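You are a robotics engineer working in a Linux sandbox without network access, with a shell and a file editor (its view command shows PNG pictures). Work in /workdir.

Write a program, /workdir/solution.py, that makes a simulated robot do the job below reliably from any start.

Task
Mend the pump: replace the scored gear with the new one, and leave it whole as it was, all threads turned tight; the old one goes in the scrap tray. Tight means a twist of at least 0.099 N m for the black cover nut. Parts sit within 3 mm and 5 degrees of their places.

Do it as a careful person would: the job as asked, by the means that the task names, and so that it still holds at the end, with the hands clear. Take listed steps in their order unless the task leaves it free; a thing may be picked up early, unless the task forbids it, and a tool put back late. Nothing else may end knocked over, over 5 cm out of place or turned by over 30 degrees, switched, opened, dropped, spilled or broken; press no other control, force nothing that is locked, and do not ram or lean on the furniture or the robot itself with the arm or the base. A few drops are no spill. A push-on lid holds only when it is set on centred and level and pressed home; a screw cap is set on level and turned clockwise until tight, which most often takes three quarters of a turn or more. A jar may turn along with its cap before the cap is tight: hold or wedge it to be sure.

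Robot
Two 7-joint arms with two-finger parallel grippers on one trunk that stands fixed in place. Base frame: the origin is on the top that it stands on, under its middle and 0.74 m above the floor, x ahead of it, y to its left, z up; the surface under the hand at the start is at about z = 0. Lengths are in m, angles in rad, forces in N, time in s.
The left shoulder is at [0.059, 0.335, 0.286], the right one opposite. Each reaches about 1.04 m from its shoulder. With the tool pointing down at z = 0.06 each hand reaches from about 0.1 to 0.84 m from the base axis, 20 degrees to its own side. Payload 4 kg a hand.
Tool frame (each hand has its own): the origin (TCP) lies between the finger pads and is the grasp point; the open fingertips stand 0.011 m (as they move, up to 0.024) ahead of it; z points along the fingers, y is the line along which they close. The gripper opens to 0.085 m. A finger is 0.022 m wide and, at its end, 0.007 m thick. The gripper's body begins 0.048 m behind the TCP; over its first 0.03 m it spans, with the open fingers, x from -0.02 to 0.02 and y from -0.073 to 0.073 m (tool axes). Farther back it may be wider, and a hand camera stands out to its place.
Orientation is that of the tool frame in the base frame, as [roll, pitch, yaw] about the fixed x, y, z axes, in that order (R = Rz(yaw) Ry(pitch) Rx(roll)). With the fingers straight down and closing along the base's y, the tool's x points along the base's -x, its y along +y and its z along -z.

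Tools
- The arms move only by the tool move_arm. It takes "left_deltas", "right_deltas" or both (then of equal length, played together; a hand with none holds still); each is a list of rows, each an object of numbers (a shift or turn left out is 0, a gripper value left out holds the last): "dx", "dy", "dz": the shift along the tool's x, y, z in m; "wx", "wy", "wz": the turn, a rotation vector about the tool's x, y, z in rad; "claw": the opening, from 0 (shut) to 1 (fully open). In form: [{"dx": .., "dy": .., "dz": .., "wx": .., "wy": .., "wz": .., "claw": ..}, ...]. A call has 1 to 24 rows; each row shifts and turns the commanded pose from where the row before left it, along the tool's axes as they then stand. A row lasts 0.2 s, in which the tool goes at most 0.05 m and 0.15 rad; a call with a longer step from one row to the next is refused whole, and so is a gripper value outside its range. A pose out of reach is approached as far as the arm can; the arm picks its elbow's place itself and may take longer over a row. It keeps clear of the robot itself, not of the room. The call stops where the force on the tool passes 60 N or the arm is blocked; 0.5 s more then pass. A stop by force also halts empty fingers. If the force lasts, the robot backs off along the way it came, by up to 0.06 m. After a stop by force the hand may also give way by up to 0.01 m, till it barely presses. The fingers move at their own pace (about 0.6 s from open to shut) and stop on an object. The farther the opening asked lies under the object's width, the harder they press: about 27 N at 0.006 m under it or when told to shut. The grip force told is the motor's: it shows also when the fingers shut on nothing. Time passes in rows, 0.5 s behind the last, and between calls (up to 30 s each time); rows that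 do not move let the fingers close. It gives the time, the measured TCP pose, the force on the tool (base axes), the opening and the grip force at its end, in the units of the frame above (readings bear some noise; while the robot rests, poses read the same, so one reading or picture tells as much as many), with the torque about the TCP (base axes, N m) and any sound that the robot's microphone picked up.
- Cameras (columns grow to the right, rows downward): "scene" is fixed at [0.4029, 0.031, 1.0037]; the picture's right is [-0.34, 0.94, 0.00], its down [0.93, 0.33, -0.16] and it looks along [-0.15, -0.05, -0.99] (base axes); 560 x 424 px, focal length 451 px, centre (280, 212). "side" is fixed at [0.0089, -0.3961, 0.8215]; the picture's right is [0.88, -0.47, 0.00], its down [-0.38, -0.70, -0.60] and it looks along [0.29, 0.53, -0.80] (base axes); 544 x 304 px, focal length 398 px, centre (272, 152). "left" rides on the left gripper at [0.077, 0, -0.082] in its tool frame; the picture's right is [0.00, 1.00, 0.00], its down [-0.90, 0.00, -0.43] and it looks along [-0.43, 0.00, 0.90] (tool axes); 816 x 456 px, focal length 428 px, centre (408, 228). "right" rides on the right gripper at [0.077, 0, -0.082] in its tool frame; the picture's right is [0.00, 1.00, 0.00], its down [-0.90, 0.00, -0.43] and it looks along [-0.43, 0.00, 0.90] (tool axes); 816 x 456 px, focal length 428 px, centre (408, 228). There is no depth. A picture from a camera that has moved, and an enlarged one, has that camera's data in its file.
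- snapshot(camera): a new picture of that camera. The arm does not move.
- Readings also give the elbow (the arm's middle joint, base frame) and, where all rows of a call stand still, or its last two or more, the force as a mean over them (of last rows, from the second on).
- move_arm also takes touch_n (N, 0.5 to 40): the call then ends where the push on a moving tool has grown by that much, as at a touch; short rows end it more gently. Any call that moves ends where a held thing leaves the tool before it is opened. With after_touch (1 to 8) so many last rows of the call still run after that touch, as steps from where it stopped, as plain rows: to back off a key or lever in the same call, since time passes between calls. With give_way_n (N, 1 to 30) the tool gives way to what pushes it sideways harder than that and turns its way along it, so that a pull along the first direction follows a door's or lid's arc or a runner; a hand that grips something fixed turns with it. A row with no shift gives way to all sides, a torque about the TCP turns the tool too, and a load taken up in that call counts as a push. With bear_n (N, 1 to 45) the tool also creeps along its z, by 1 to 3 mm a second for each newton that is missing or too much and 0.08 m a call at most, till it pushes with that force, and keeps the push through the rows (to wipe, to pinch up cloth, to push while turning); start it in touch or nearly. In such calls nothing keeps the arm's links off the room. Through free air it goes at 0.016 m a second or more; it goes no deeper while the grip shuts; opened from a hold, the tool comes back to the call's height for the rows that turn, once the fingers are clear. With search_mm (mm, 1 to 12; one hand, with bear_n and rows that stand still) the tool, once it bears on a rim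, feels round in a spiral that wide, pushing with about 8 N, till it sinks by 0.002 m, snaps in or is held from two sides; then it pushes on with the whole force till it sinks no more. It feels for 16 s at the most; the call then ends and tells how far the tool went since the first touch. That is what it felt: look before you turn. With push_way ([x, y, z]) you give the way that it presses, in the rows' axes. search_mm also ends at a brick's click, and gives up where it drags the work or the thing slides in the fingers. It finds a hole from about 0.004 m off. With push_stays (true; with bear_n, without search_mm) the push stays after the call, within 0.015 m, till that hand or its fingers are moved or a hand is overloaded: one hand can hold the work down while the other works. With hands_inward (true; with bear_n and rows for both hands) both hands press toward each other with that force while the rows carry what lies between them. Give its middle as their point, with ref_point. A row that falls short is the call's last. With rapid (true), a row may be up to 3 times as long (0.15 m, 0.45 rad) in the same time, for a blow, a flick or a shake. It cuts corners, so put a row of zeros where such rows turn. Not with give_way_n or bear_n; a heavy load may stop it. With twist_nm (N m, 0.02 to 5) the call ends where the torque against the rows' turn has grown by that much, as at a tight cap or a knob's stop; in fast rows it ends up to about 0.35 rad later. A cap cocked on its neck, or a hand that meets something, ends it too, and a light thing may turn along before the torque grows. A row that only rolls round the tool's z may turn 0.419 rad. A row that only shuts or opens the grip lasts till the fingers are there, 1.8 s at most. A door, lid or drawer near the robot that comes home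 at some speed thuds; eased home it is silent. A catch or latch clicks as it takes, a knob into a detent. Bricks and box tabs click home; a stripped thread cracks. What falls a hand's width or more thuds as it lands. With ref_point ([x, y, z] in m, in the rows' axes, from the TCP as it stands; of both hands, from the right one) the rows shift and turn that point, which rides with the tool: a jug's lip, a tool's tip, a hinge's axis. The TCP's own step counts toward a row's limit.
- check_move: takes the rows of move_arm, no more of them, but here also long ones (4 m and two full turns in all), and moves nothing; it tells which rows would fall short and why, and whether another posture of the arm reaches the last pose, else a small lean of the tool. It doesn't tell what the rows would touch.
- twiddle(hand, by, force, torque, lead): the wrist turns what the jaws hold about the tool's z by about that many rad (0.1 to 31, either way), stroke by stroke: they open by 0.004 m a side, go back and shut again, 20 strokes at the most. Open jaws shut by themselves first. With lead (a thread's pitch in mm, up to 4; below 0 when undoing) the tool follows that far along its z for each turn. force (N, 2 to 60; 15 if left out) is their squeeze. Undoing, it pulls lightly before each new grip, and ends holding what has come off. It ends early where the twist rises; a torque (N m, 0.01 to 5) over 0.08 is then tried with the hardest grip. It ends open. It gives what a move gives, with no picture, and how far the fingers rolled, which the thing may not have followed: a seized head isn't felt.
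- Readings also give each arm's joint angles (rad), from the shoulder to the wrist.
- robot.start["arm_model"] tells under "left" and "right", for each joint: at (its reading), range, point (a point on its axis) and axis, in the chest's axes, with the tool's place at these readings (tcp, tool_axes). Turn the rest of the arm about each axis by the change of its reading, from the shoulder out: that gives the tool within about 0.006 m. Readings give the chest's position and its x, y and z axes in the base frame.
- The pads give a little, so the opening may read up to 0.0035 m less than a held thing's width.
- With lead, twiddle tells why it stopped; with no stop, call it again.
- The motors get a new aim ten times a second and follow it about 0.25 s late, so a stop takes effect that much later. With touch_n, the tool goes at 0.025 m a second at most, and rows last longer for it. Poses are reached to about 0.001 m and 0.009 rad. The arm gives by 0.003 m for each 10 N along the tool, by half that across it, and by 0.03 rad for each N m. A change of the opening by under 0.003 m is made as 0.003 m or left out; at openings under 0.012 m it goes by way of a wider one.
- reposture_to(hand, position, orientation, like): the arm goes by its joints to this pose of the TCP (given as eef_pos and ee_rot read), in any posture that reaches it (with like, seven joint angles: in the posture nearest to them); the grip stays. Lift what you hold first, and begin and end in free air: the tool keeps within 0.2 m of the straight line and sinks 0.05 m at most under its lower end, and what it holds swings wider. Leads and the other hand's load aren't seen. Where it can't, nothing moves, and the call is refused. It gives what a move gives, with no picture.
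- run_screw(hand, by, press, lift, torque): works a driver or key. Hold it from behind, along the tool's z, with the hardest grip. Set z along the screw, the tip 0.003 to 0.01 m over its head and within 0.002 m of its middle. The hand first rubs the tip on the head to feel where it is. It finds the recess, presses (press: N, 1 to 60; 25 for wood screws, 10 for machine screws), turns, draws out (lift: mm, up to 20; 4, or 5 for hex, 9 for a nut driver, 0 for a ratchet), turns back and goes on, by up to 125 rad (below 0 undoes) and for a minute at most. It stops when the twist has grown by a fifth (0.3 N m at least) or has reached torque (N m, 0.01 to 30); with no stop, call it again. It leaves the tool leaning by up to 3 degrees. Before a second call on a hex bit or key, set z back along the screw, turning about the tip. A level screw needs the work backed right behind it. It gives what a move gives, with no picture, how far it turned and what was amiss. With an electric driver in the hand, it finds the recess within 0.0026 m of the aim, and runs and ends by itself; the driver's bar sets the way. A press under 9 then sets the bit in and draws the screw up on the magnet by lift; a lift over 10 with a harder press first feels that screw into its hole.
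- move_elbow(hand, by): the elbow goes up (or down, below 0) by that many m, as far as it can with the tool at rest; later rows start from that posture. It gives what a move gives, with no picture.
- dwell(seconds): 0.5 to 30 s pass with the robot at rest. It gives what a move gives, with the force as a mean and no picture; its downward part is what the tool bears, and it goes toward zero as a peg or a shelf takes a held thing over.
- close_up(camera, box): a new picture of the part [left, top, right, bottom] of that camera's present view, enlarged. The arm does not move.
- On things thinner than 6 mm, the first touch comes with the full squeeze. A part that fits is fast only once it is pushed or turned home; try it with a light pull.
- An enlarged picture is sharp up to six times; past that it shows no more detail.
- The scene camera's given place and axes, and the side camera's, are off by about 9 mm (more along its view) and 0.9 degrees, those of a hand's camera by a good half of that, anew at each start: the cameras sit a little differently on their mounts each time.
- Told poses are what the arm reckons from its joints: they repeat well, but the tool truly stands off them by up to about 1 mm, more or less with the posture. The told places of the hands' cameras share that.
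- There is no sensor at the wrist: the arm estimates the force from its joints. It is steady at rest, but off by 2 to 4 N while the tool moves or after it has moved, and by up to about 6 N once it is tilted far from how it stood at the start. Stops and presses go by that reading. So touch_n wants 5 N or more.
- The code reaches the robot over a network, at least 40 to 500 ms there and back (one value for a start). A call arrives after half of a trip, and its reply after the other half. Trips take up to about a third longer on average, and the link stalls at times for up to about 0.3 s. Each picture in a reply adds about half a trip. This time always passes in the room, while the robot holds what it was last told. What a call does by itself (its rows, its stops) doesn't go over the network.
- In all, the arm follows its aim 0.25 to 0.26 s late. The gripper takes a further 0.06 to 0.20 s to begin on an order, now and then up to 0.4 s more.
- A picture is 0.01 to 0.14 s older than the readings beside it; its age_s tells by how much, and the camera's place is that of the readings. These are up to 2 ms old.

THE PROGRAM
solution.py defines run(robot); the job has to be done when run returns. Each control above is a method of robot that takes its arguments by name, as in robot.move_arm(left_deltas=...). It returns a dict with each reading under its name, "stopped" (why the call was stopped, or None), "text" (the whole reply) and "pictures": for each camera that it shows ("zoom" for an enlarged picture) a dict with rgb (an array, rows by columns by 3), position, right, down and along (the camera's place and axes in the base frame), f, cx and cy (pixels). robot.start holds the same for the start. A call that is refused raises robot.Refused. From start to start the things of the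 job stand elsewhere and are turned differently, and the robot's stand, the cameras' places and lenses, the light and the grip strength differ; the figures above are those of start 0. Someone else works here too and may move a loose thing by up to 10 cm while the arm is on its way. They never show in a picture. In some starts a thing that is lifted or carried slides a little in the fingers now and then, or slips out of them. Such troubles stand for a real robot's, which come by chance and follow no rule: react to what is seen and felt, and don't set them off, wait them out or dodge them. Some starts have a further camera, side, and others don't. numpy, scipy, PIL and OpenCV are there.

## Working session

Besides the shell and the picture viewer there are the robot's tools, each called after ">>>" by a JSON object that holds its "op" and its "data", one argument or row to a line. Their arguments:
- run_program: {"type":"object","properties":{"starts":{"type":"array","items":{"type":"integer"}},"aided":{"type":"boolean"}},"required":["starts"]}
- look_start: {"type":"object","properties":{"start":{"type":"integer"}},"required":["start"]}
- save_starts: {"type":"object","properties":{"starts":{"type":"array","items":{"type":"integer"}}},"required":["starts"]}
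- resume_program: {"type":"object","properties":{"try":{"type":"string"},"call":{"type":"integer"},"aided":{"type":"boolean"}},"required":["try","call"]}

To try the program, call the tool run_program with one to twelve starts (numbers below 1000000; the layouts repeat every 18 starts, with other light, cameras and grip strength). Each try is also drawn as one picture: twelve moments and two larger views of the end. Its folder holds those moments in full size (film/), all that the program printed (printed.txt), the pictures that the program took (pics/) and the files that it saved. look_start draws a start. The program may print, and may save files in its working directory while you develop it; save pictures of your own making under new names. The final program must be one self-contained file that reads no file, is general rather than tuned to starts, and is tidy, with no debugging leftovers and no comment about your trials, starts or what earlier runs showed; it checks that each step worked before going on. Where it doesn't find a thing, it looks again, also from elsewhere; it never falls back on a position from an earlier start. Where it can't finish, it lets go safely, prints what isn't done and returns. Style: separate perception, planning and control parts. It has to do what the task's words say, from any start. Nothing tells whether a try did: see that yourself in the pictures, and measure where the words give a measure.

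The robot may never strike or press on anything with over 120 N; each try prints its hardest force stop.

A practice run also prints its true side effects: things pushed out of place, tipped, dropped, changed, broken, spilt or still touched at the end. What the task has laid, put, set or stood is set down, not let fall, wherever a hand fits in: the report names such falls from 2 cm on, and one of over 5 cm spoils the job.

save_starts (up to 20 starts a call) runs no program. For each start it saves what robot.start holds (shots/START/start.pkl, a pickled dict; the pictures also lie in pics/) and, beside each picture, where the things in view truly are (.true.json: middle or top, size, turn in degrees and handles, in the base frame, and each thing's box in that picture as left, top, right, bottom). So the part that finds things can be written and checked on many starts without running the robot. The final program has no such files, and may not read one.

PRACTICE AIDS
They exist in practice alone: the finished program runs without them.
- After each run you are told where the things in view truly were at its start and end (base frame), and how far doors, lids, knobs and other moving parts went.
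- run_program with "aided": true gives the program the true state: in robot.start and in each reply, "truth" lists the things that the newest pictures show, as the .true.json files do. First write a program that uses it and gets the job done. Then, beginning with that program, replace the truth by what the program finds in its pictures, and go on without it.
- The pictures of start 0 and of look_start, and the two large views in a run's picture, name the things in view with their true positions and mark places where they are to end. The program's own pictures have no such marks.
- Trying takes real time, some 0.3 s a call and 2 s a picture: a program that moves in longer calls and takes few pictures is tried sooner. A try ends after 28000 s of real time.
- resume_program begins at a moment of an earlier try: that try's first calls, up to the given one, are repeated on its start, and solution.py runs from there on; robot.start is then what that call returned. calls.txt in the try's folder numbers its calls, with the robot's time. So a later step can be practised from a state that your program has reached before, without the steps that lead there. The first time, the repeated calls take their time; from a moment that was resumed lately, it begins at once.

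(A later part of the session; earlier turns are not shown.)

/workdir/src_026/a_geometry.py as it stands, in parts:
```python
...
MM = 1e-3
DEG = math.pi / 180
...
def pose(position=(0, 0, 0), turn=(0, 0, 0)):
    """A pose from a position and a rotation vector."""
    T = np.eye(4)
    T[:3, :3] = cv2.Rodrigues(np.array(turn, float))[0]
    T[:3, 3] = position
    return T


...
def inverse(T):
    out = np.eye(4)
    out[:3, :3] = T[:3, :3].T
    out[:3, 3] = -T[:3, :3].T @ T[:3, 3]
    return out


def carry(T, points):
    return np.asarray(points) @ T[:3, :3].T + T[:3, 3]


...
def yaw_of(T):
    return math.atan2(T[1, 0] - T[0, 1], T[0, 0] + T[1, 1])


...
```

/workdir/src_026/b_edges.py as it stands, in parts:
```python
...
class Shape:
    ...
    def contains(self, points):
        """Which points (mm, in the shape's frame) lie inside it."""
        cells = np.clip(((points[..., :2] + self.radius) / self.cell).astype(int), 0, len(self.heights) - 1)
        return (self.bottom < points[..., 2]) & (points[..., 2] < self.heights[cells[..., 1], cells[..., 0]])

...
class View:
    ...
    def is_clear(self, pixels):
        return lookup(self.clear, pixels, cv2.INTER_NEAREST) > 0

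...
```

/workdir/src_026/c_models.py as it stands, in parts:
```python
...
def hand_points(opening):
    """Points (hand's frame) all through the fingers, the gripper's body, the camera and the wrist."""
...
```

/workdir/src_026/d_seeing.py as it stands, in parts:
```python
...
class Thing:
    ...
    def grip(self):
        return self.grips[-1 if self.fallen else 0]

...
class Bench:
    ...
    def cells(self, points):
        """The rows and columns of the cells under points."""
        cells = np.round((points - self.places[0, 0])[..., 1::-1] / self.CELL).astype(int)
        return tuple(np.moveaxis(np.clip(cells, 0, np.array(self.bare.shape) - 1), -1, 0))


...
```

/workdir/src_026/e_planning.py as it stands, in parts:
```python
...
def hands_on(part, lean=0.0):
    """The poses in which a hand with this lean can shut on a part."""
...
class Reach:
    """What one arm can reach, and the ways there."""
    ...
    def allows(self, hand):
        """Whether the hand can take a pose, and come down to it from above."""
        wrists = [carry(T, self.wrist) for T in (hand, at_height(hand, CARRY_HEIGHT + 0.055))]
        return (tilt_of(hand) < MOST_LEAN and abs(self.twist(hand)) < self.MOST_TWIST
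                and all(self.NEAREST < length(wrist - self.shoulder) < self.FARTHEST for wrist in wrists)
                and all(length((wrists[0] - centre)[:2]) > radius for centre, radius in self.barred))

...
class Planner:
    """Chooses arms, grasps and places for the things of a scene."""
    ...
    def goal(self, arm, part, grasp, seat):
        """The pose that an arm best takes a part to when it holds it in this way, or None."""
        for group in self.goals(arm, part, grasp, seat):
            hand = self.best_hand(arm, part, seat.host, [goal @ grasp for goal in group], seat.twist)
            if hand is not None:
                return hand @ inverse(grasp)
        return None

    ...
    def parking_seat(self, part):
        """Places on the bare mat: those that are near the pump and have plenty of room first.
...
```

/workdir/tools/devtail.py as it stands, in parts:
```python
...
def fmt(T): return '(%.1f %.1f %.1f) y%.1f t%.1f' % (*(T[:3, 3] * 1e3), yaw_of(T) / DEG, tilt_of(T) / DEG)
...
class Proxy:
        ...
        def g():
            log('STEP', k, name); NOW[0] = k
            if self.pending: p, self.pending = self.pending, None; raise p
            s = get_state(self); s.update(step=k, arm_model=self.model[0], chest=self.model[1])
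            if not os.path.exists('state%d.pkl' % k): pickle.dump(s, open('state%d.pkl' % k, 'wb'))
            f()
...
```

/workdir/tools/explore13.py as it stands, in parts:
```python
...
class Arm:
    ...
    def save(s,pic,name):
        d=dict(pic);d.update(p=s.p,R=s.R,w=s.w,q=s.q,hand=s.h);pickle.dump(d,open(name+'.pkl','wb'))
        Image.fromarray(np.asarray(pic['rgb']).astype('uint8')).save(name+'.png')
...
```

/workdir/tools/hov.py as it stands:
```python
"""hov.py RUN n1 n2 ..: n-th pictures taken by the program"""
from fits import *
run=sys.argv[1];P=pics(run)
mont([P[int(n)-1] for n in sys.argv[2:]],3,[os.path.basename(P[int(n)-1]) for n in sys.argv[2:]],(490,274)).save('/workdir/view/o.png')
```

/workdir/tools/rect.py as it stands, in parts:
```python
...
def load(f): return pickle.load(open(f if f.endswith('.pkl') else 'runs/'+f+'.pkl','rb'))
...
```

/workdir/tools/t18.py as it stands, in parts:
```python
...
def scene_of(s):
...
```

```bash
cd /workdir/tools && python hov.py 026_start102 45 46 53 60 62 80 && cat ../src/d_seeing.py
```

```text
# ======================================================================================
# Perception: cameras, things and the bench
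# ======================================================================================

FIXED = 1e-6
SMALL = 15.0
MAT = np.array([-0.11, 0.146, -0.036])


def tints(colours):
    """Colours without their brightness."""
    logs = np.log(colours + 8)
    return logs - logs.mean(-1, keepdims=True)


class Camera:
    """The camera on one hand. It learns how it sits there by looking at the finger pads."""

    def __init__(self, arm, picture):
        self.arm, self.gains = arm, np.ones(3)
        told = np.eye(4)
        told[:3] = np.column_stack([picture[key] for key in ("right", "down", "along", "position")])
        self.told_mount = self.mount = inverse(arm.pose) @ told
        self.whole = View(picture, told)

    def view(self, points=None, subject=None):
        """A new picture, enlarged to these points if given. What the hand covers is hidden, but for the subject."""
        arm = self.arm
        if points is None:
            picture = arm.robot.snapshot(camera=arm.name)["pictures"][arm.name]
        else:
            picture = arm.robot.close_up(camera=arm.name, box=self._window(points))["pictures"]["zoom"]
        view = View(picture, arm.pose @ self.mount, self.gains)
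        for box in finger_boxes(arm.opening):
            view.hide(carry(inverse(self.mount), box))
        if arm.load not in (None, subject):
            view.hide(carry(inverse(self.mount) @ arm.load.place, arm.load.outline(2 * MM)))
        return view

    def _window(self, points):
        pixels = self.whole.pixels(carry(inverse(self.arm.pose @ self.mount), points))
        full = np.array(self.whole.clear.shape[::-1])
        low, high = np.clip(pixels.min(0), 0, full), np.clip(pixels.max(0), 0, full)
        size = full * np.clip(((high - low) / full).max(), 0.2, 1)
        corner = np.clip((low + high - size) / 2, 0, full - size)
        return [int(round(value)) for value in (*corner, *(corner + size))]

    def balance(self, view):
        """Sets the gains so that the green mat has the tint MAT."""
        tint = tints(view.blurred(2))
        self.gains = self.gains * np.exp(MAT - np.median(tint[tint.argmax(2) == 1], 0))

    def find_pads(self, view):
        """Sets the mount roughly, from a picture of the open fingers."""
        hand = inverse(self.told_mount)
        shifts = grid((0.010, 0.010, 0.016), (0.001, 0.001, 0.002))
        score = sum(agreement(pad_shape(), view, hand @ pad_pose(self.arm.opening, side), shifts, 0.6 * MM)
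                    for side in (0, 1))
        self.mount = inverse(shifted(hand, shifts[score.argmax()]))

    def view_pads(self, sides):
        """An enlarged picture of these pads, as fit_mount takes it."""
        opening = self.arm.opening
        corners = [carry(self.arm.pose @ pad_pose(opening, side), pad_shape().box(3 * MM)) for side in sides]
        return self.view(np.concatenate(corners)), opening, sides

    def fit_mount(self, pictures):
        """Sets the mount finely; tells whether the pads were seen well."""
        hand = inverse(self.mount)
        sightings = [(pad_shape(), view, lambda x, k=k, opening=opening, side=side:
                      hand @ change(x) @ pad_pose(opening + x[6 + k], side))
                     for k, (view, opening, sides) in enumerate(pictures) for side in sides]
        spread = [4 * MM] * 3 + [0.008] * 3 + [0.1 * MM] * len(pictures)
        x, supports = adjust(sightings, spread, np.array([1.5, 1, 0.5, 0.3, 0.2]) * MM)
        self.mount = inverse(hand @ change(x))
        return min(supports) > 0.5


class Thing:
    """Something that the job deals with. It goes along with its host: another thing, a hand or none.

    It counts as seen when `enough` of its edges are found. Parts that are handled have `grips`: one for
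    when they stand, and maybe one for when they have fallen over. While a part is held, `likely` is the
    pose and the host at which it is first looked for if it should slip.
    """

    def __init__(self, name, shape, enough, *grips):
        self.name, self.shape, self.enough, self.grips = name, shape, enough, grips
        self.host, self.place, self.likely, self.fallen = None, np.eye(4), (None, None), False

    @property
    def pose(self):
        return self.place if self.host is None else self.host.pose @ self.place

    @property
    def grip(self):
        return self.grips[-1 if self.fallen else 0]

    @property
    def most_tilt(self):
        """How far a part may lean and still be taken as if it stood."""
        return MOST_LEAN + max(self.grips[0].leans)

    def put(self, T, host=None):
        self.host, self.place = host, T if host is None else inverse(host.pose) @ T

    def outline(self, margin):
        """Points (own frame) whose hull encloses the thing with a margin."""
        points = self.shape.samples[:, :3] * MM
        return points + margin * unit(points - points.mean(0))

    def corners(self, margin):
        return carry(self.pose, self.shape.box(margin))


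def fit_resting(shape, view, expected, reach, turn, rise=FIXED):
    """Finds a shape that rests within `reach`, `turn` and `rise` of a pose; gives its pose and support."""
    face = shape.face * MM * Z
    frame = pose(carry(expected, face))
    spans, spread = (reach, reach, 0, 0, 0, min(turn, shape.period / 2)), (0, 0, rise, 4 * rise, 4 * rise, 0)
    found, support = locate(shape, view, frame, spans, spread, inverse(frame) @ expected)
    return upright(carry(found, face), yaw_of(found @ inverse(expected))) @ inverse(frame) @ expected, support


def fit_rolled(shape, view, rough, reach):
    """Finds a tilted shape that lies within `reach` of a rough pose, but may be turned about its own axis."""
    middle = pose(shape.middle())
    spans = (reach, reach, reach / 3, 0, 0, min(shape.period, FLAT) / 2)
    return locate(shape, view, rough @ middle, spans, (0, 0, 0, 0.05, 0.05, 0), inverse(middle))[0]


def fit_askew(shape, view, seat, tilt):
    """Finds a shape that has fallen onto its seat and leans there by up to this tilt."""
    middle, reach = pose(shape.middle()), min(0.6 * shape.radius, 14) * MM
    found = shifted(seat, reach * Z)
    for shift, turn in ((reach, tilt), (reach / 3, 12 * DEG)):
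        spans, spread = (shift, shift, 0, turn, turn, 0), (0, 0, 10 * MM, 0, 0, 0.1)
        rough, _ = locate(shape, view, found @ middle, spans, spread, inverse(middle))
        found = fit_rolled(shape, view, rough, reach / 3)
    return found, even_support(shape, view, found)


def fit_loose(shape, view, spot, floors):
    """Finds the likeliest way for a shape to lie on one of these floors (mm), where the picture shows a spot."""
    reach, lean = min(0.8 * shape.radius, 24) * MM, 0.1 if shape.radius > SMALL else FIXED
    middle, spread, fits = pose(shape.middle()), (0, 0, 10 * MM, lean, lean, 0), []
    for floor, tilt in itertools.product(floors, shape.tilts):
        rest = pose(turn=tilt * Y) @ pose(turn=shape.period / 2 * Z) @ inverse(middle)
        centre = on_ray(view.camera[:3, 3], spot, floor * MM - shape.lowest(rest))
        if math.sin(tilt) < 0.1:
            fits.append(locate(shape, view, pose(centre), (reach, reach, 0, 0, 0, shape.period / 2), spread, rest)[0])
            continue
        for yaw in (0, math.pi):
            rough, _ = locate(shape, view, upright(centre, yaw), (reach, reach, 0, 0, 0, math.pi / 2), spread, rest)
            fits.append(fit_rolled(shape, view, rough, reach / 3))
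    return max(((found, even_support(shape, view, found)) for found in fits), key=lambda fit: fit[1])


def fit_along(shape, view, eye, seeming):
    """Finds a shape that seemed to have some pose from another eye, and so how far from that it really is."""
    middle, lean = carry(seeming, shape.middle()), 0.05 if shape.radius > SMALL else FIXED
    frame = pose(middle, np.cross(Z, unit(eye - middle)))
    found, support = locate(shape, view, frame, (2 * MM, 2 * MM, 24 * MM, 0, 0, 0), (0, 0, 0, lean, lean, 0.05),
                            inverse(frame) @ seeming)
    again = carry(found, shape.middle())
    middle, miss = crossing((eye, middle), (view.camera[:3, 3], again))
    return shifted(found, middle - again), support if miss < 3 * MM else 0.0


def fit_held(part, view, hand, slack):
    """Finds a part that may have slid and swung between the pads, by `slack` times a little.

    A small part doesn't tell its distance from the camera, so it is taken to have slid straight down.
    """
    between = inverse(part.place)
    pivot = upright(np.add(part.grip.tips, (0, 0, 6 * MM)), yaw_of(between))
    spin = part.shape.period / 2 if part.grip.round else 0
    across = 3 * MM * slack if part.shape.radius > SMALL else 0
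    spans = (across, 0, 3 * MM * slack, 0, 8 * DEG * slack, spin)
    spread = (FIXED, 1 * MM, 0, FIXED, 0, 0.02)
    return locate(part.shape, view, hand @ part.place @ pivot, spans, spread, inverse(pivot))


def height_over(seat, found, view):
    """How far above its seat a part is that must be on the seat's axis and seems to be at `found`."""
    eye = view.camera[:3, 3]
    ray = found[:3, 3] - eye
    share = (seat[:2, 3] - eye[:2]) @ ray[:2] / (ray[:2] @ ray[:2])
    return eye[2] + share * ray[2] - seat[2, 3]


def redness(colours):
    """Above 0 for the tray's red, below 0 for green, blue and the brown of wood."""
    red, green, blue = np.moveaxis(tints(colours), -1, 0)
    return np.minimum(red - green, red - 2 * green + blue)


def is_red_inside(view, tray):
    pixels = view.project(carry(tray, grid((0.05, 0.07, 0), 0.005) + TRAY_RIM * MM * Z))
    pixels = pixels[view.is_clear(pixels)]
    red = redness(lookup(view.blurred(2), pixels))
    return len(red) > 100 and np.mean(red > 0.15) > 0.5 and np.mean(red < -0.3) < 0.08


def red_patch(view):
    """The pose of the largest red patch in a picture, with y along its length; a list of one or none."""
    image, clear, places = view.plan(TRAY_RIM * MM, 2 * MM)
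    red = cv2.medianBlur(((redness(image) > 0.15) & clear).astype(np.uint8), 3)
    _, labels, sizes, _ = cv2.connectedComponentsWithStats(red)
    if sizes[1:, 4].max(initial=0) < 1000:
        return []
    centre, (wide, long), turn = cv2.minAreaRect(np.float32(places[labels == 1 + sizes[1:, 4].argmax(), :2]))
    return [upright((*centre, 0), (turn + (90 if wide > long else 0)) * DEG)]


class Bench:
    """Maps of where the green mat is bare, and of where things stand that are no part of the job."""

    CELL = 3 * MM

    def __init__(self):
        self.places = work_area(0, self.CELL)
        self.bare, self.foreign = np.zeros((2, *self.places.shape[:2]), bool)
        self.heights = np.zeros(self.bare.shape)

    def update(self, view, centre=Z, radius=np.inf):
        """Renews the map of the bare mat, within a radius of a place."""
        image, clear, _ = view.plan(0, self.CELL)
        clear &= np.linalg.norm(self.places[..., :2] - centre[:2], axis=2) < radius
        matches = np.linalg.norm(tints(image) - MAT, axis=2) < 0.65 * length(MAT)
        self.bare[clear] = cv2.medianBlur(matches.astype(np.uint8), 3)[clear] > 0

    def survey(self, view, known):
        """Renews both maps from high above. What is neither mat, wood nor a known body is taken to rise steeply."""
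        self.update(view)
        image, clear, _ = view.plan(0, self.CELL)
        red, _, blue = np.moveaxis(tints(image), -1, 0)
        self.foreign[clear] = (~self.bare & (red - blue < 0.35) & ~view.shows_in(known, self.places))[clear]
        self.heights = 4 * self.CELL * cv2.distanceTransform(self.foreign.astype(np.uint8), cv2.DIST_L2, 5)

    def room(self, outline, obstacles):
        """For every cell: how much bare mat would lie round an outline that was put there, with these obstacles."""
        half = math.ceil(np.abs(outline[:, :2]).max() / self.CELL)
        footprint = fill(np.zeros((2 * half + 1,) * 2, np.uint8), outline[:, :2] / self.CELL + half, 1)
        bare = self.bare.astype(np.uint8)
        for points in obstacles:
            fill(bare, np.column_stack(self.cells(points)[::-1]), 0)
        room = cv2.distanceTransform(np.pad(bare, 1), cv2.DIST_L2, 5)[1:-1, 1:-1]
        return cv2.erode(room, footprint) * self.CELL

    def cells(self, points):
        """The rows and columns of the cells under points."""
        cells = np.round((points - self.places[0, 0])[..., 1::-1] / self.CELL).astype(int)
        return tuple(np.moveaxis(np.clip(cells, 0, np.array(self.bare.shape) - 1), -1, 0))


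class Scene:
    """What is known of the things on the bench, and the looks that renew it."""

    def __init__(self):
        self.bench = Bench()
        self.pump = Thing("pump", pump_shape(True), 0.55)
        self.tray = Thing("scrap tray", tray_shape(), 0.4)
        self.cover = Thing("cover", cover_shape(), 0.55, COVER_GRIP)
        self.drive = Thing("drive gear", gear_shape(True, PUMP_TOP - POCKET_FLOOR), 0.45)
        self.old_gear = Thing("scored gear", gear_shape(True), 0.45, GEAR_GRIP, FALLEN_GEAR_GRIP)
        self.new_gear = Thing("new gear", gear_shape(), 0.45, GEAR_GRIP, FALLEN_GEAR_GRIP)
        self.nuts = [Thing(f"{which} nut", nut_shape(), 0.4, NUT_GRIP, FALLEN_NUT_GRIP)
                     for which in ("first", "second", "third")]
        self.parts = [self.cover, self.old_gear, self.new_gear, *self.nuts]
        self.things = [self.pump, self.tray, self.drive, *self.parts]
        self.cover.put(in_pump((0, 0), BODY_TOP), self.pump)
        self.drive.put(in_pump(DRIVE, POCKET_FLOOR), self.pump)
        self.old_gear.put(in_pump(IDLER, POCKET_FLOOR), self.pump)
        for nut, stud in zip(self.nuts, STUDS):
            nut.put(in_pump(stud, COVER_TOP), self.pump)

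    def move(self, thing, T, host=None):
        """Notes where a thing is now, and with that what shows of the pump and the gears."""
        thing.put(T, host)
        self.pump.shape = pump_shape(self.cover.host is self.pump)
        for gear in (self.old_gear, self.new_gear):
            gear.shape = gear_shape(True) if gear.host is self.pump else gear_shape()

    def survey(self, view):
        self.bench.survey(view, [thing.corners(8 * MM) for thing in self.things])

    def sees(self, thing, view, reach=4 * MM):
        """Whether a picture shows a thing about where it should be; if so, its pose is renewed."""
        turn = math.pi if thing.shape.period <= FLAT and not thing.fallen else 3 * DEG
        rise = 1 * MM if thing is self.pump else FIXED
        found, support = fit_resting(thing.shape, view, thing.pose, reach, turn, rise)
        if support < thing.enough or (thing is self.tray and not is_red_inside(view, found)):
            return False
        thing.put(found, thing.host)
        return True

    def look_at(self, camera, thing, reach=4 * MM):
        return self.sees(thing, camera.view(thing.corners(reach + 3 * MM)), reach)

    def confirm(self, camera, *things):
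        """Makes sure that things are still about where they were, and renews their poses."""
        for thing in filter(None, things):
            if not self.look_at(camera, thing):
                raise Missing(thing)

    def look_at_load(self, arm):
        """Renews how the held part sits between the fingers."""
        part = arm.load
        for slack in (1, 3):
            view = arm.camera.view(part.corners(5 * MM * slack), subject=part)
            found, support = fit_held(part, view, arm.pose, slack)
            if support > part.enough:
                return part.put(found, arm)
        raise Setback(f"the {part.name} can't be made out between the fingers")

    def look_at_nut(self, camera, nut, stud):
        """Renews the yaw of a nut on its stud, and its height if that is clearly not as reckoned."""
        view = camera.view()
        reckoned = nut.place[2, 3]
        if not (self.sees(self.pump, view, 2 * MM) and self.sees(nut, view, 2 * MM)):
            raise Setback(f"the {nut.name} can't be made out on its stud")
        foot = self.pump.pose @ in_pump(stud, 0)
        height = height_over(foot, nut.pose, view)
        height = reckoned if abs(height - reckoned) < 1 * MM else height
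        nut.put(upright(foot[:3, 3] + height * Z, yaw_of(nut.pose)), self.pump)

    def under(self, point):
        """The tray or the pump if a point is over it, else None."""
        for host in (self.tray, self.pump):
            if np.all(np.abs(carry(inverse(host.pose), point)[:2]) < host.shape.box()[:, :2].max(0)):
                return host
        return None


class Search:
    """The search for one thing in pictures from high above. A loose part has to show from two places."""

    def __init__(self, scene, thing):
        self.scene, self.thing, self.lead = scene, thing, None

    def finds(self, camera, view):
        """Goes on with a whole picture from a new place; tells whether the thing is found now."""
        scene, thing = self.scene, self.thing
        if not thing.grips:
            return self._finds_standing(camera, view)
        if thing.host is scene.pump and scene.look_at(camera, thing):
            return True
        shape = gear_shape() if thing.grips[0] is GEAR_GRIP else thing.shape
        if self.lead:
            eye, seeming = self.lead
            found, support = fit_along(shape, camera.view(carry(seeming, shape.box(12 * MM))), eye, seeming)
            if support > thing.enough:
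                self._settle(shape, found)
                return True
        self.lead = self._best_lead(camera, view, shape)
        return False

    def _finds_standing(self, camera, view):
        thing, last = self.thing, self.thing.pose
        for candidate in red_patch(view) if thing is self.scene.tray else scan(thing.shape, view, 0, 4):
            thing.put(candidate)
            if self.scene.look_at(camera, thing, 2 * thing.shape.step):
                return True
        thing.put(last)
        return False

    def _spots(self, view, shape, radius):
        """Places where the picture may show the part: standing, or lying on open ground, the tray or the pump."""
        scene = self.scene
        for standing in scan(shape, view, BOARD_TOP / 2 * MM, 3):
            yield on_ray(view.camera[:3, 3], carry(standing, shape.middle()), 0)
        score, places = patchiness(view, radius)
        ground = cv2.GaussianBlur(np.float32(~scene.bench.foreign[scene.bench.cells(places)]), (0, 0), 16) ** 2
        ground[view.shows_in([other.corners(radius) for other in scene.things if other is not self.thing], places)] = 0
        for region in (ground, *(view.shows_in([host.corners(radius)], places) for host in (scene.tray, scene.pump))):
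            yield from (places[cell] for cell in peaks(score * region, places, 1.5 * radius, 6))

    def _fits(self, camera, view, shape, radius):
        """Looks closely at what might be the part; gives the pose and the support of each."""
        scene, part, eye = self.scene, self.thing, view.camera[:3, 3]
        seat, host = part.likely
        if host is scene.pump:
            yield fit_askew(shape, camera.view(carry(seat, shape.box(radius))), seat, part.most_tilt)
        for spot in self._spots(view, shape, radius):
            over_pump = scene.under(on_ray(eye, spot, BODY_TOP * MM)) is scene.pump
            floors = (BOARD_TOP / 2, BODY_TOP, STUD_TOP) if over_pump else (BOARD_TOP / 2,)
            yield fit_loose(shape, camera.view(spot + grid((2.4 * radius, 2.4 * radius, 0), 1)), spot, floors)

    def _best_lead(self, camera, view, shape):
        """The eye and the pose that the part seems to have from there, or None. Parts like it don't count."""
        eye, radius = view.camera[:3, 3], 0.8 * shape.radius * MM
        twins = [on_ray(eye, carry(other.pose, other.shape.middle()), 0) for other in self.scene.things
                 if other is not self.thing and other.shape.radius == shape.radius]
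        lead, best = None, self.thing.enough
        for found, support in self._fits(camera, view, shape, radius):
            seeming = on_ray(eye, carry(found, shape.middle()), 0)
            if support > best and all(length(seeming - twin) > radius for twin in twins):
                lead, best = (eye, found), support
            if best > 0.65:
                break
        return lead

    def _settle(self, shape, found):
        """Notes the part's pose: upright and on a known floor if it is nearly so."""
        scene, part = self.scene, self.thing
        level = tilt_of(found) < 4 * DEG
        found = upright(found[:3, 3], yaw_of(found)) if level else found
        under = scene.under(carry(found, shape.middle()))
        floors = {None: (0, BOARD_TOP), scene.tray: (TRAY_FLOOR,),
                  scene.pump: (PLATE_TOP, POCKET_FLOOR, BODY_TOP, COVER_TOP) if level else (PLATE_TOP,)}[under]
        gap = min((floor * MM - shape.lowest(found) for floor in floors), key=abs)
        stayed = level and length((found - part.pose)[:2, 3]) < 3 * MM
        host = under if under is scene.tray or (stayed and under is part.host) else None
        scene.move(part, shifted(found, gap * Z) if abs(gap) < 5 * MM else found, host)
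        part.fallen = tilt_of(found) > part.most_tilt
```

View /workdir/view/o.png

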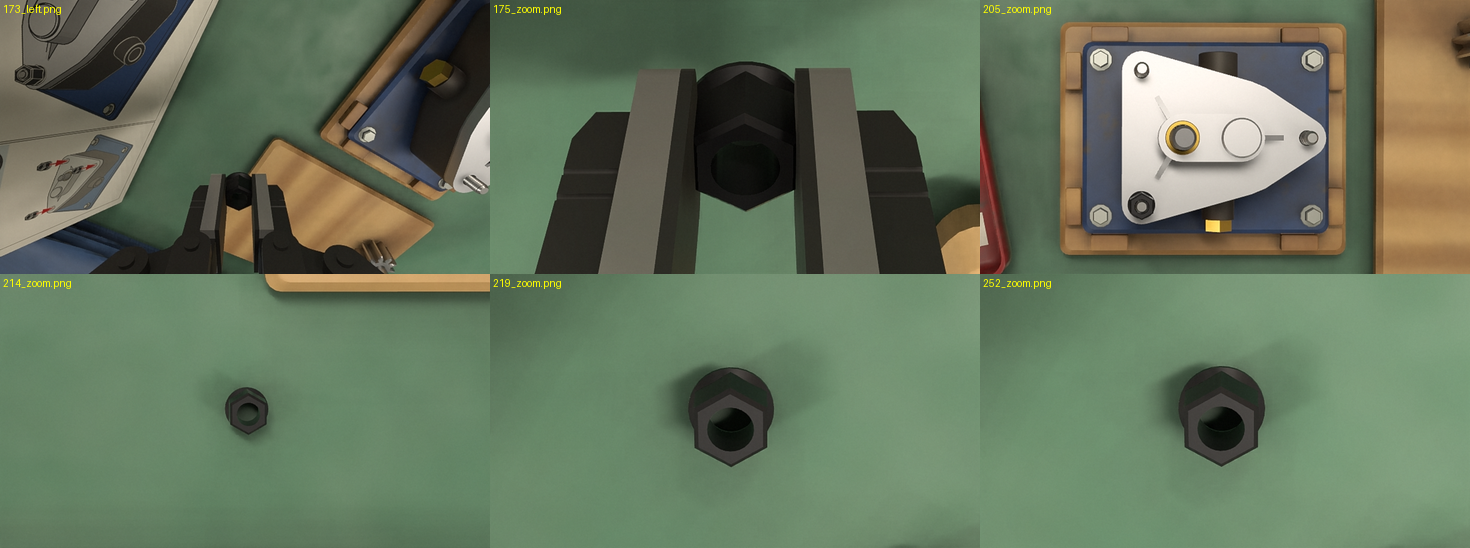

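```bash
cd /workdir && cat tools/dev.py | head -40; grep -n "state" tools/*.py | head -20
```

```text
import sys,glob,pickle,os,time
sys.path.insert(0,'/workdir/tools')
for f in sorted(glob.glob('/workdir/src/[a-%s]_*.py'%os.environ.get('UPTO','z'))): exec(compile(open(f).read(),f,'exec'))
from rect import load,rect,save
np.set_printoptions(precision=3,suppress=True,linewidth=200)
FL=pose(turn=X*math.pi)
def handof(d):
    T=np.eye(4);T[:3,:3]=d['R'];T[:3,3]=d['p'];return T@FL
MOUNTS={k:FL@v for k,v in pickle.load(open('/workdir/view/mounts.pkl','rb')).items()}
def oldview(n):
    d=load(n);m=MOUNTS[n[9:].split('/')[0]+d['hand'][0]];H=handof(d);v=View(d,H@m)
    for b in finger_boxes(d['w']): v.hide(carry(inverse(m),b))
    return v,H
def overlay(view,items,scale=1,gamma=0.7,crop=None):
    """items: (shape, pose in base)"""
    im=cv2.resize((255*(view.rgb/255)**gamma).astype('u1'),None,fx=scale,fy=scale,interpolation=cv2.INTER_CUBIC)
    im[cv2.resize(view.clear,None,fx=scale,fy=scale,interpolation=cv2.INTER_NEAREST)==0,2]//=2
    allp=[]
    for shape,T in items:
        T=inverse(view.camera)@T;p,t=sighted(shape,view,T)
        if not len(p): continue
        px,n=view.lines(T,p,t);o,s=view.nearest_edges(px,n,3);allp.append(px)
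        for q,a,b in zip((px+.5)*scale-.5,o,s):
            cv2.circle(im,tuple(np.round(q*16).astype(int)),int(16*0.8),(0,255,0) if abs(a)<1 and b>.3 else (255,0,0),-1,cv2.LINE_AA,4)
    if crop and allp:
        c=np.concatenate(allp);c=(c.min(0)+c.max(0))/2*scale;w,h=crop
        x=int(np.clip(c[0]-w/2,0,max(0,im.shape[1]-w)));y=int(np.clip(c[1]-h/2,0,max(0,im.shape[0]-h)));im=im[y:y+h,x:x+w]
    return im
def fmt(T): return '(%.1f %.1f %.1f) yaw %.1f tilt %.1f'%(*(T[:3,3]*1e3),yaw_of(T)/DEG,tilt_of(T)/DEG)
tools/build.py:7:        r,k=o['resume'].split(':');b=open(f'/workdir/runs/{r}/state{k}.pkl','rb').read();opt+='RESUME = %r\n'%base64.b64encode(b);print('resume call',pickle.loads(b)['call'])
tools/devtail.py:74:def get_state(job):
tools/devtail.py:78:def set_state(job, s):
tools/devtail.py:93:    s = get_state(JOB[0]); s.update(step=NOW[0], arm_model=JOB[0].model[0], chest=JOB[0].model[1], setback=(kind, who and who.name))
tools/devtail.py:94:    if setback: pickle.dump(s, open('stateS%d.pkl' % CALL[0], 'wb'))
tools/devtail.py:104:        r.start.setdefault('chest position', s['chest']); _init(self, r); set_state(self, s); self.first = s['step']
tools/devtail.py:117:            s = get_state(self); s.update(step=k, arm_model=self.model[0], chest=self.model[1])
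tools/devtail.py:118:            if not os.path.exists('state%d.pkl' % k): pickle.dump(s, open('state%d.pkl' % k, 'wb'))
tools/t12.py:11:    run=f'019_start{st}';F=fits(run);s1=pickle.load(open(f'/workdir/runs/{run}/state1.pkl','rb'));d=s1['arms']['left']
tools/t13.py:3:    run=f'019_start{st}';F=fits(run);s1=pickle.load(open(f'/workdir/runs/{run}/state1.pkl','rb'));d=s1['arms']['left']
tools/t15.py:3:    F=[f for f in fits(run) if f['n']==nf][0];s=pickle.load(open(f'/workdir/runs/{run}/state{st}.pkl','rb'));d=s['arms'][arm]
tools/t18.py:5:s=pickle.load(open(f'/workdir/runs/{run}/stateS105.pkl','rb'))
tools/t21.py:3:    f=sorted(glob.glob(f'/workdir/runs/{run}/stateS*.pkl'),key=lambda f:int(f.split('S')[-1][:-4]))[-1]; s=pickle.load(open(f,'rb')); sc=scene_of(s); P=Planner(sc); g=sc.new_gear
tools/t22.py:5:    run=os.path.basename(d); s=pickle.load(open(d+'/state1.pkl','rb')); sc=scene_of(s)
```

```bash
cd /workdir && sed -n 1,12p tools/t21.py; sed -n 70,100p tools/devtail.py; grep -n "def scene_of" -A16 tools/*.py | head -30
```

```text
from t18 import *
for run in ('024_start53','024_start59'):
    f=sorted(glob.glob(f'/workdir/runs/{run}/stateS*.pkl'),key=lambda f:int(f.split('S')[-1][:-4]))[-1]; s=pickle.load(open(f,'rb')); sc=scene_of(s); P=Planner(sc); g=sc.new_gear
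    for lean in (15*DEG,30*DEG,45*DEG):
        for h in hands_on(g,lean):
            if tilt_of(h)>MOST_LEAN: continue
            pts=carry(h,hand_points(g.grip.opening)); out=[]
            if np.any(sc.bench.heights[sc.bench.cells(pts)]>np.maximum(pts[:,2],.035)): out.append('foreign')
            for o in sc.things:
                if o is not g:
                    q=carry(inverse(o.pose),pts)/MM; c=o.shape.contains(q)
                    if c.any(): out.append((o.name,int(c.sum()),q[c].min(0).round(),q[c].max(0).round()))
_si = Setback.__init__
def si(self, *a): Exception.__init__(self, *a); log('SETBACK', *a)
Setback.__init__ = si
def things(job): return list(job.scene.things)
def get_state(job):
    b = job.scene.bench
    return dict(arm=job.hands.arm.name, arms={a.name: dict(aim=a.aim, rest=a.rest, strength=a.strength, mount=a.camera.mount, gains=a.camera.gains, told=a.camera.told_mount, f=a.camera.whole.f, load=a.load and a.load.name) for a in job.hands.arms},
                things={t.name: (t.host and t.host.name, t.place, shapekey(t.shape), t.fallen) for t in things(job)}, former={t.name: (t.likely[0], t.likely[1] and t.likely[1].name) for t in things(job) if t.likely[0] is not None}, bench=(np.packbits(b.bare), None, np.packbits(b.foreign)), call=CALL[0])
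def set_state(job, s):
    names = {t.name: t for t in things(job) + job.hands.arms}; job.hands.arm = names[s['arm']]; CALL[0] = s['call']; b = job.scene.bench
    for a in job.hands.arms:
        d = s['arms'][a.name]; a.aim = d['aim']; a.rest = d['rest']; a.camera.mount = d['mount']; a.camera.gains = d.get('gains', 1.0); a.camera.told_mount = d['told']; a.load = names.get(d['load']); a.strength = d.get('strength', 25)
    for n, (h, p, k, fa) in s['things'].items(): names[n].host = names.get(h); names[n].place = p; names[n].shape = eval(k); names[n].fallen = fa
    for n, (p, h) in s.get('former', {}).items(): names[n].likely = p, names.get(h)
    b.bare, b.foreign = (np.unpackbits(s['bench'][k])[:b.bare.size].reshape(b.bare.shape) > 0 for k in (0, 2))
    b.heights = 4 * b.CELL * cv2.distanceTransform(b.foreign.astype(np.uint8), cv2.DIST_L2, 5)
RESUME = None; UNTIL = None; ONLY = None
#OPTIONS
_init = Job.__init__
NOW = [0]
_recover = Hands.recover
def recover(self, setback, afresh):
    kind = type(setback).__name__; who = getattr(setback, 'part', None) or getattr(setback, 'thing', None)
    s = get_state(JOB[0]); s.update(step=NOW[0], arm_model=JOB[0].model[0], chest=JOB[0].model[1], setback=(kind, who and who.name))
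    if setback: pickle.dump(s, open('stateS%d.pkl' % CALL[0], 'wb'))
    return _recover(self, setback, afresh)
Hands.recover = recover
def init(self, robot):
    self.pending = None
    if RESUME:
        s = pickle.loads(base64.b64decode(RESUME)); real = robot.start
tools/t18.py:6:def scene_of(s):
tools/t18.py-7-    sc=Scene(); names={t.name:t for t in sc.things}
tools/t18.py-8-    class A:
tools/t18.py-9-        pose=np.eye(4)
tools/t18.py-10-    for n,(h,p,k,fa) in s['things'].items():
tools/t18.py-11-        names[n].host=names.get(h, A if h else None); names[n].place=p; names[n].shape=eval(k); names[n].fallen=fa
tools/t18.py-12-    b=sc.bench
tools/t18.py-13-    b.bare,b.foreign=(np.unpackbits(s['bench'][k])[:b.bare.size].reshape(b.bare.shape)>0 for k in (0,2)); b.mat=s['bench'][1]
tools/t18.py-14-    b.heights=4*b.CELL*cv2.distanceTransform(b.foreign.astype(np.uint8),cv2.DIST_L2,5)
tools/t18.py-15-    return sc
tools/t18.py-16-def picview(run,n,s,arm='left',w=0.0127):
tools/t18.py-17-    j=json.load(open(f'/workdir/runs/{run}/pics/{n}_{arm}.json')); j['rgb']=np.array(Image.open(f'/workdir/runs/{run}/pics/{n}_{arm}.png').convert('RGB'))
tools/t18.py-18-    told=np.eye(4); told[:3]=np.column_stack([j[k] for k in ("right","down","along","position")])
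tools/t18.py-19-    a=s['arms'][arm]; hand=told@inverse(a['told']); v=View(j,hand@a['mount'])
tools/t18.py-20-    for b in finger_boxes(w): v.hide(carry(inverse(a['mount']),b))
tools/t18.py-21-    return v
tools/t18.py-22-if __name__=='__main__':
```

```bash
cd /workdir/tools && cat > t30.py <<'E'
from t18 import *
run='026_start102'
for n in (184,199):
    s=pickle.load(open(f'/workdir/runs/{run}/stateS{n}.pkl','rb')); sc=scene_of(s); P=Planner(sc); g=sc.nuts[1]
    R=Reach({'arm_model':s['arm_model'],'chest position':s['chest']},'left')
    class A: reach=R
    print(n,fmt(g.pose),g.host,g.fallen)
    seat=P.parking_seat(g); print('places',len(seat.places),[tuple((T[:2,3]*1e3).round()) for T in seat.places[:6]])
    for h in hands_on(g,0): print(round(yaw_of(h)/DEG),R.allows(h),P.is_clear(h,g,None),P.goal(A,g,inverse(g.pose)@h,seat) is not None)
    im=np.dstack([sc.bench.foreign*255,sc.bench.bare*200,np.zeros_like(sc.bench.bare)]).astype('u1')
    r,c=sc.bench.cells(g.pose[:3,3]); im[r-1:r+2,c-1:c+2]=(255,255,255)
    Image.fromarray(im).resize((im.shape[1]*3,im.shape[0]*3),0).save(f'/workdir/view/m{n}.png')
E
python t30.py; grep -n "NUT_GRIP\|class Grip" -A3 ../src/c_models.py | head -60
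```

```text
184 (448.4 161.5 0.0) yaw 60.2 tilt 0.0 None False
places 40 [(np.float64(202.0), np.float64(-85.0)), (np.float64(433.0), np.float64(-100.0)), (np.float64(406.0), np.float64(134.0)), (np.float64(451.0), np.float64(206.0)), (np.float64(463.0), np.float64(-73.0)), (np.float64(439.0), np.float64(-130.0))]
60 True False True
120 True False True
-180 False True True
-120 True False True
-60 True False True
0 True False True
199 (448.5 161.4 0.0) yaw -0.2 tilt 0.0 None False
places 40 [(np.float64(451.0), np.float64(158.0)), (np.float64(202.0), np.float64(-85.0)), (np.float64(433.0), np.float64(-100.0)), (np.float64(451.0), np.float64(188.0)), (np.float64(406.0), np.float64(134.0)), (np.float64(463.0), np.float64(-73.0))]
0 True False True
60 True False True
120 True False True
180 False True True
-120 True False True
-60 True False True
150:class Grip:
151-    """How a part is held: where the fingertips go (own frame), its width there and the jaws' opening round it.
152-
153-    The hand may stand at any of `yaws` to the part and at any of `leans`, the earlier the better.
--
168:NUT_GRIP = Grip((0, 0, 2.6 * MM), 13 * MM, 20 * MM, tuple(np.arange(6) * FLAT))
169-COVER_GRIP = Grip((0, -5 * MM, 10.5 * MM), 26 * MM, 40 * MM, (90 * DEG, -90 * DEG))
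170-GEAR_GRIP = Grip((0, 0, 27.5 * MM), 13 * MM, 22 * MM, tuple(np.arange(40) * 9 * DEG),
171-                 tuple(np.array([0, 15, -15, 30, -30]) * DEG), round=True)
--
176:FALLEN_NUT_GRIP = Grip((0, 0, 5 * MM), 14.3 * MM, 22 * MM, leans=ROLL_LEANS)
177-FALLEN_GEAR_GRIP = Grip((0, 0, 12 * MM), 37.5 * MM, 50 * MM, leans=ROLL_LEANS)
```

```bash
cd /workdir/tools && cat >> t30.py <<'E'
    for h in hands_on(g,0):
        pts=carry(h,hand_points(g.grip.opening)); H=sc.bench.heights[sc.bench.cells(pts)]; bad=H>np.maximum(pts[:,2],.035)
        print(round(yaw_of(h)/DEG),bad.sum(),(pts[bad].mean(0)*1e3).round() if bad.any() else '',H[bad].max(initial=0).round(3),[o.name for o in sc.things if o is not g and o.shape.contains(carry(inverse(o.pose),pts)/MM).any()])
E
python t30.py | grep -v True; grep -n "def hand_points" -A16 ../src/c_models.py; python - <<'E'
from PIL import Image
import glob
P=sorted(glob.glob('/workdir/runs/026_start102/pics/*_left.png'))
print([p[-12:] for p in P if 195<int(p.split('/')[-1][:3])<250])
E
```

```text
184 (448.4 161.5 0.0) yaw 60.2 tilt 0.0 None False
places 40 [(np.float64(202.0), np.float64(-85.0)), (np.float64(433.0), np.float64(-100.0)), (np.float64(406.0), np.float64(134.0)), (np.float64(451.0), np.float64(206.0)), (np.float64(463.0), np.float64(-73.0)), (np.float64(439.0), np.float64(-130.0))]
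60 2 [522. 143.  79.] 0.084 []
120 2 [522. 181.  79.] 0.084 []
-180 0  0.0 []
-120 2 [522. 143.  79.] 0.084 []
-60 2 [522. 181.  79.] 0.084 []
0 75 [542. 162. 121.] 0.182 []
199 (448.5 161.4 0.0) yaw -0.2 tilt 0.0 None False
places 40 [(np.float64(451.0), np.float64(158.0)), (np.float64(202.0), np.float64(-85.0)), (np.float64(433.0), np.float64(-100.0)), (np.float64(451.0), np.float64(188.0)), (np.float64(406.0), np.float64(134.0)), (np.float64(463.0), np.float64(-73.0))]
0 75 [542. 161. 121.] 0.192 []
60 2 [522. 142.  79.] 0.084 []
120 2 [522. 180.  79.] 0.084 []
180 0  0.0 []
-120 2 [522. 142.  79.] 0.084 []
-60 2 [522. 180.  79.] 0.084 []
140:def hand_points(opening):
141-    """Points (hand's frame) all through the fingers, the gripper's body, the camera and the wrist."""
142-    boxes = [(box.min(0), box.max(0), 5 * MM) for box in finger_boxes(opening + 3 * MM)]
143-    for sides in (((-20, 20), (-73, 73), (48, 78)), ((-60, 45), (-45, 45), (78, 150)),
144-                  ((40, 100), (-18, 18), (72, 125)), ((-45, 85), (-48, 48), (135, 250))):
145-        boxes.append((*np.transpose(sides) * MM, 10 * MM))
146-    return np.concatenate([(low + high) / 2 + grid((high - low) / 2, step) for low, high, step in boxes])
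147-
148-
149-@dataclass(frozen=True)
150-class Grip:
151-    """How a part is held: where the fingertips go (own frame), its width there and the jaws' opening round it.
152-
153-    The hand may stand at any of `yaws` to the part and at any of `leans`, the earlier the better.
154-    """
155-    tips: tuple
156-    width: float
['196_left.png', '204_left.png', '213_left.png', '216_left.png', '222_left.png', '229_left.png', '232_left.png', '239_left.png', '245_left.png', '249_left.png']
```

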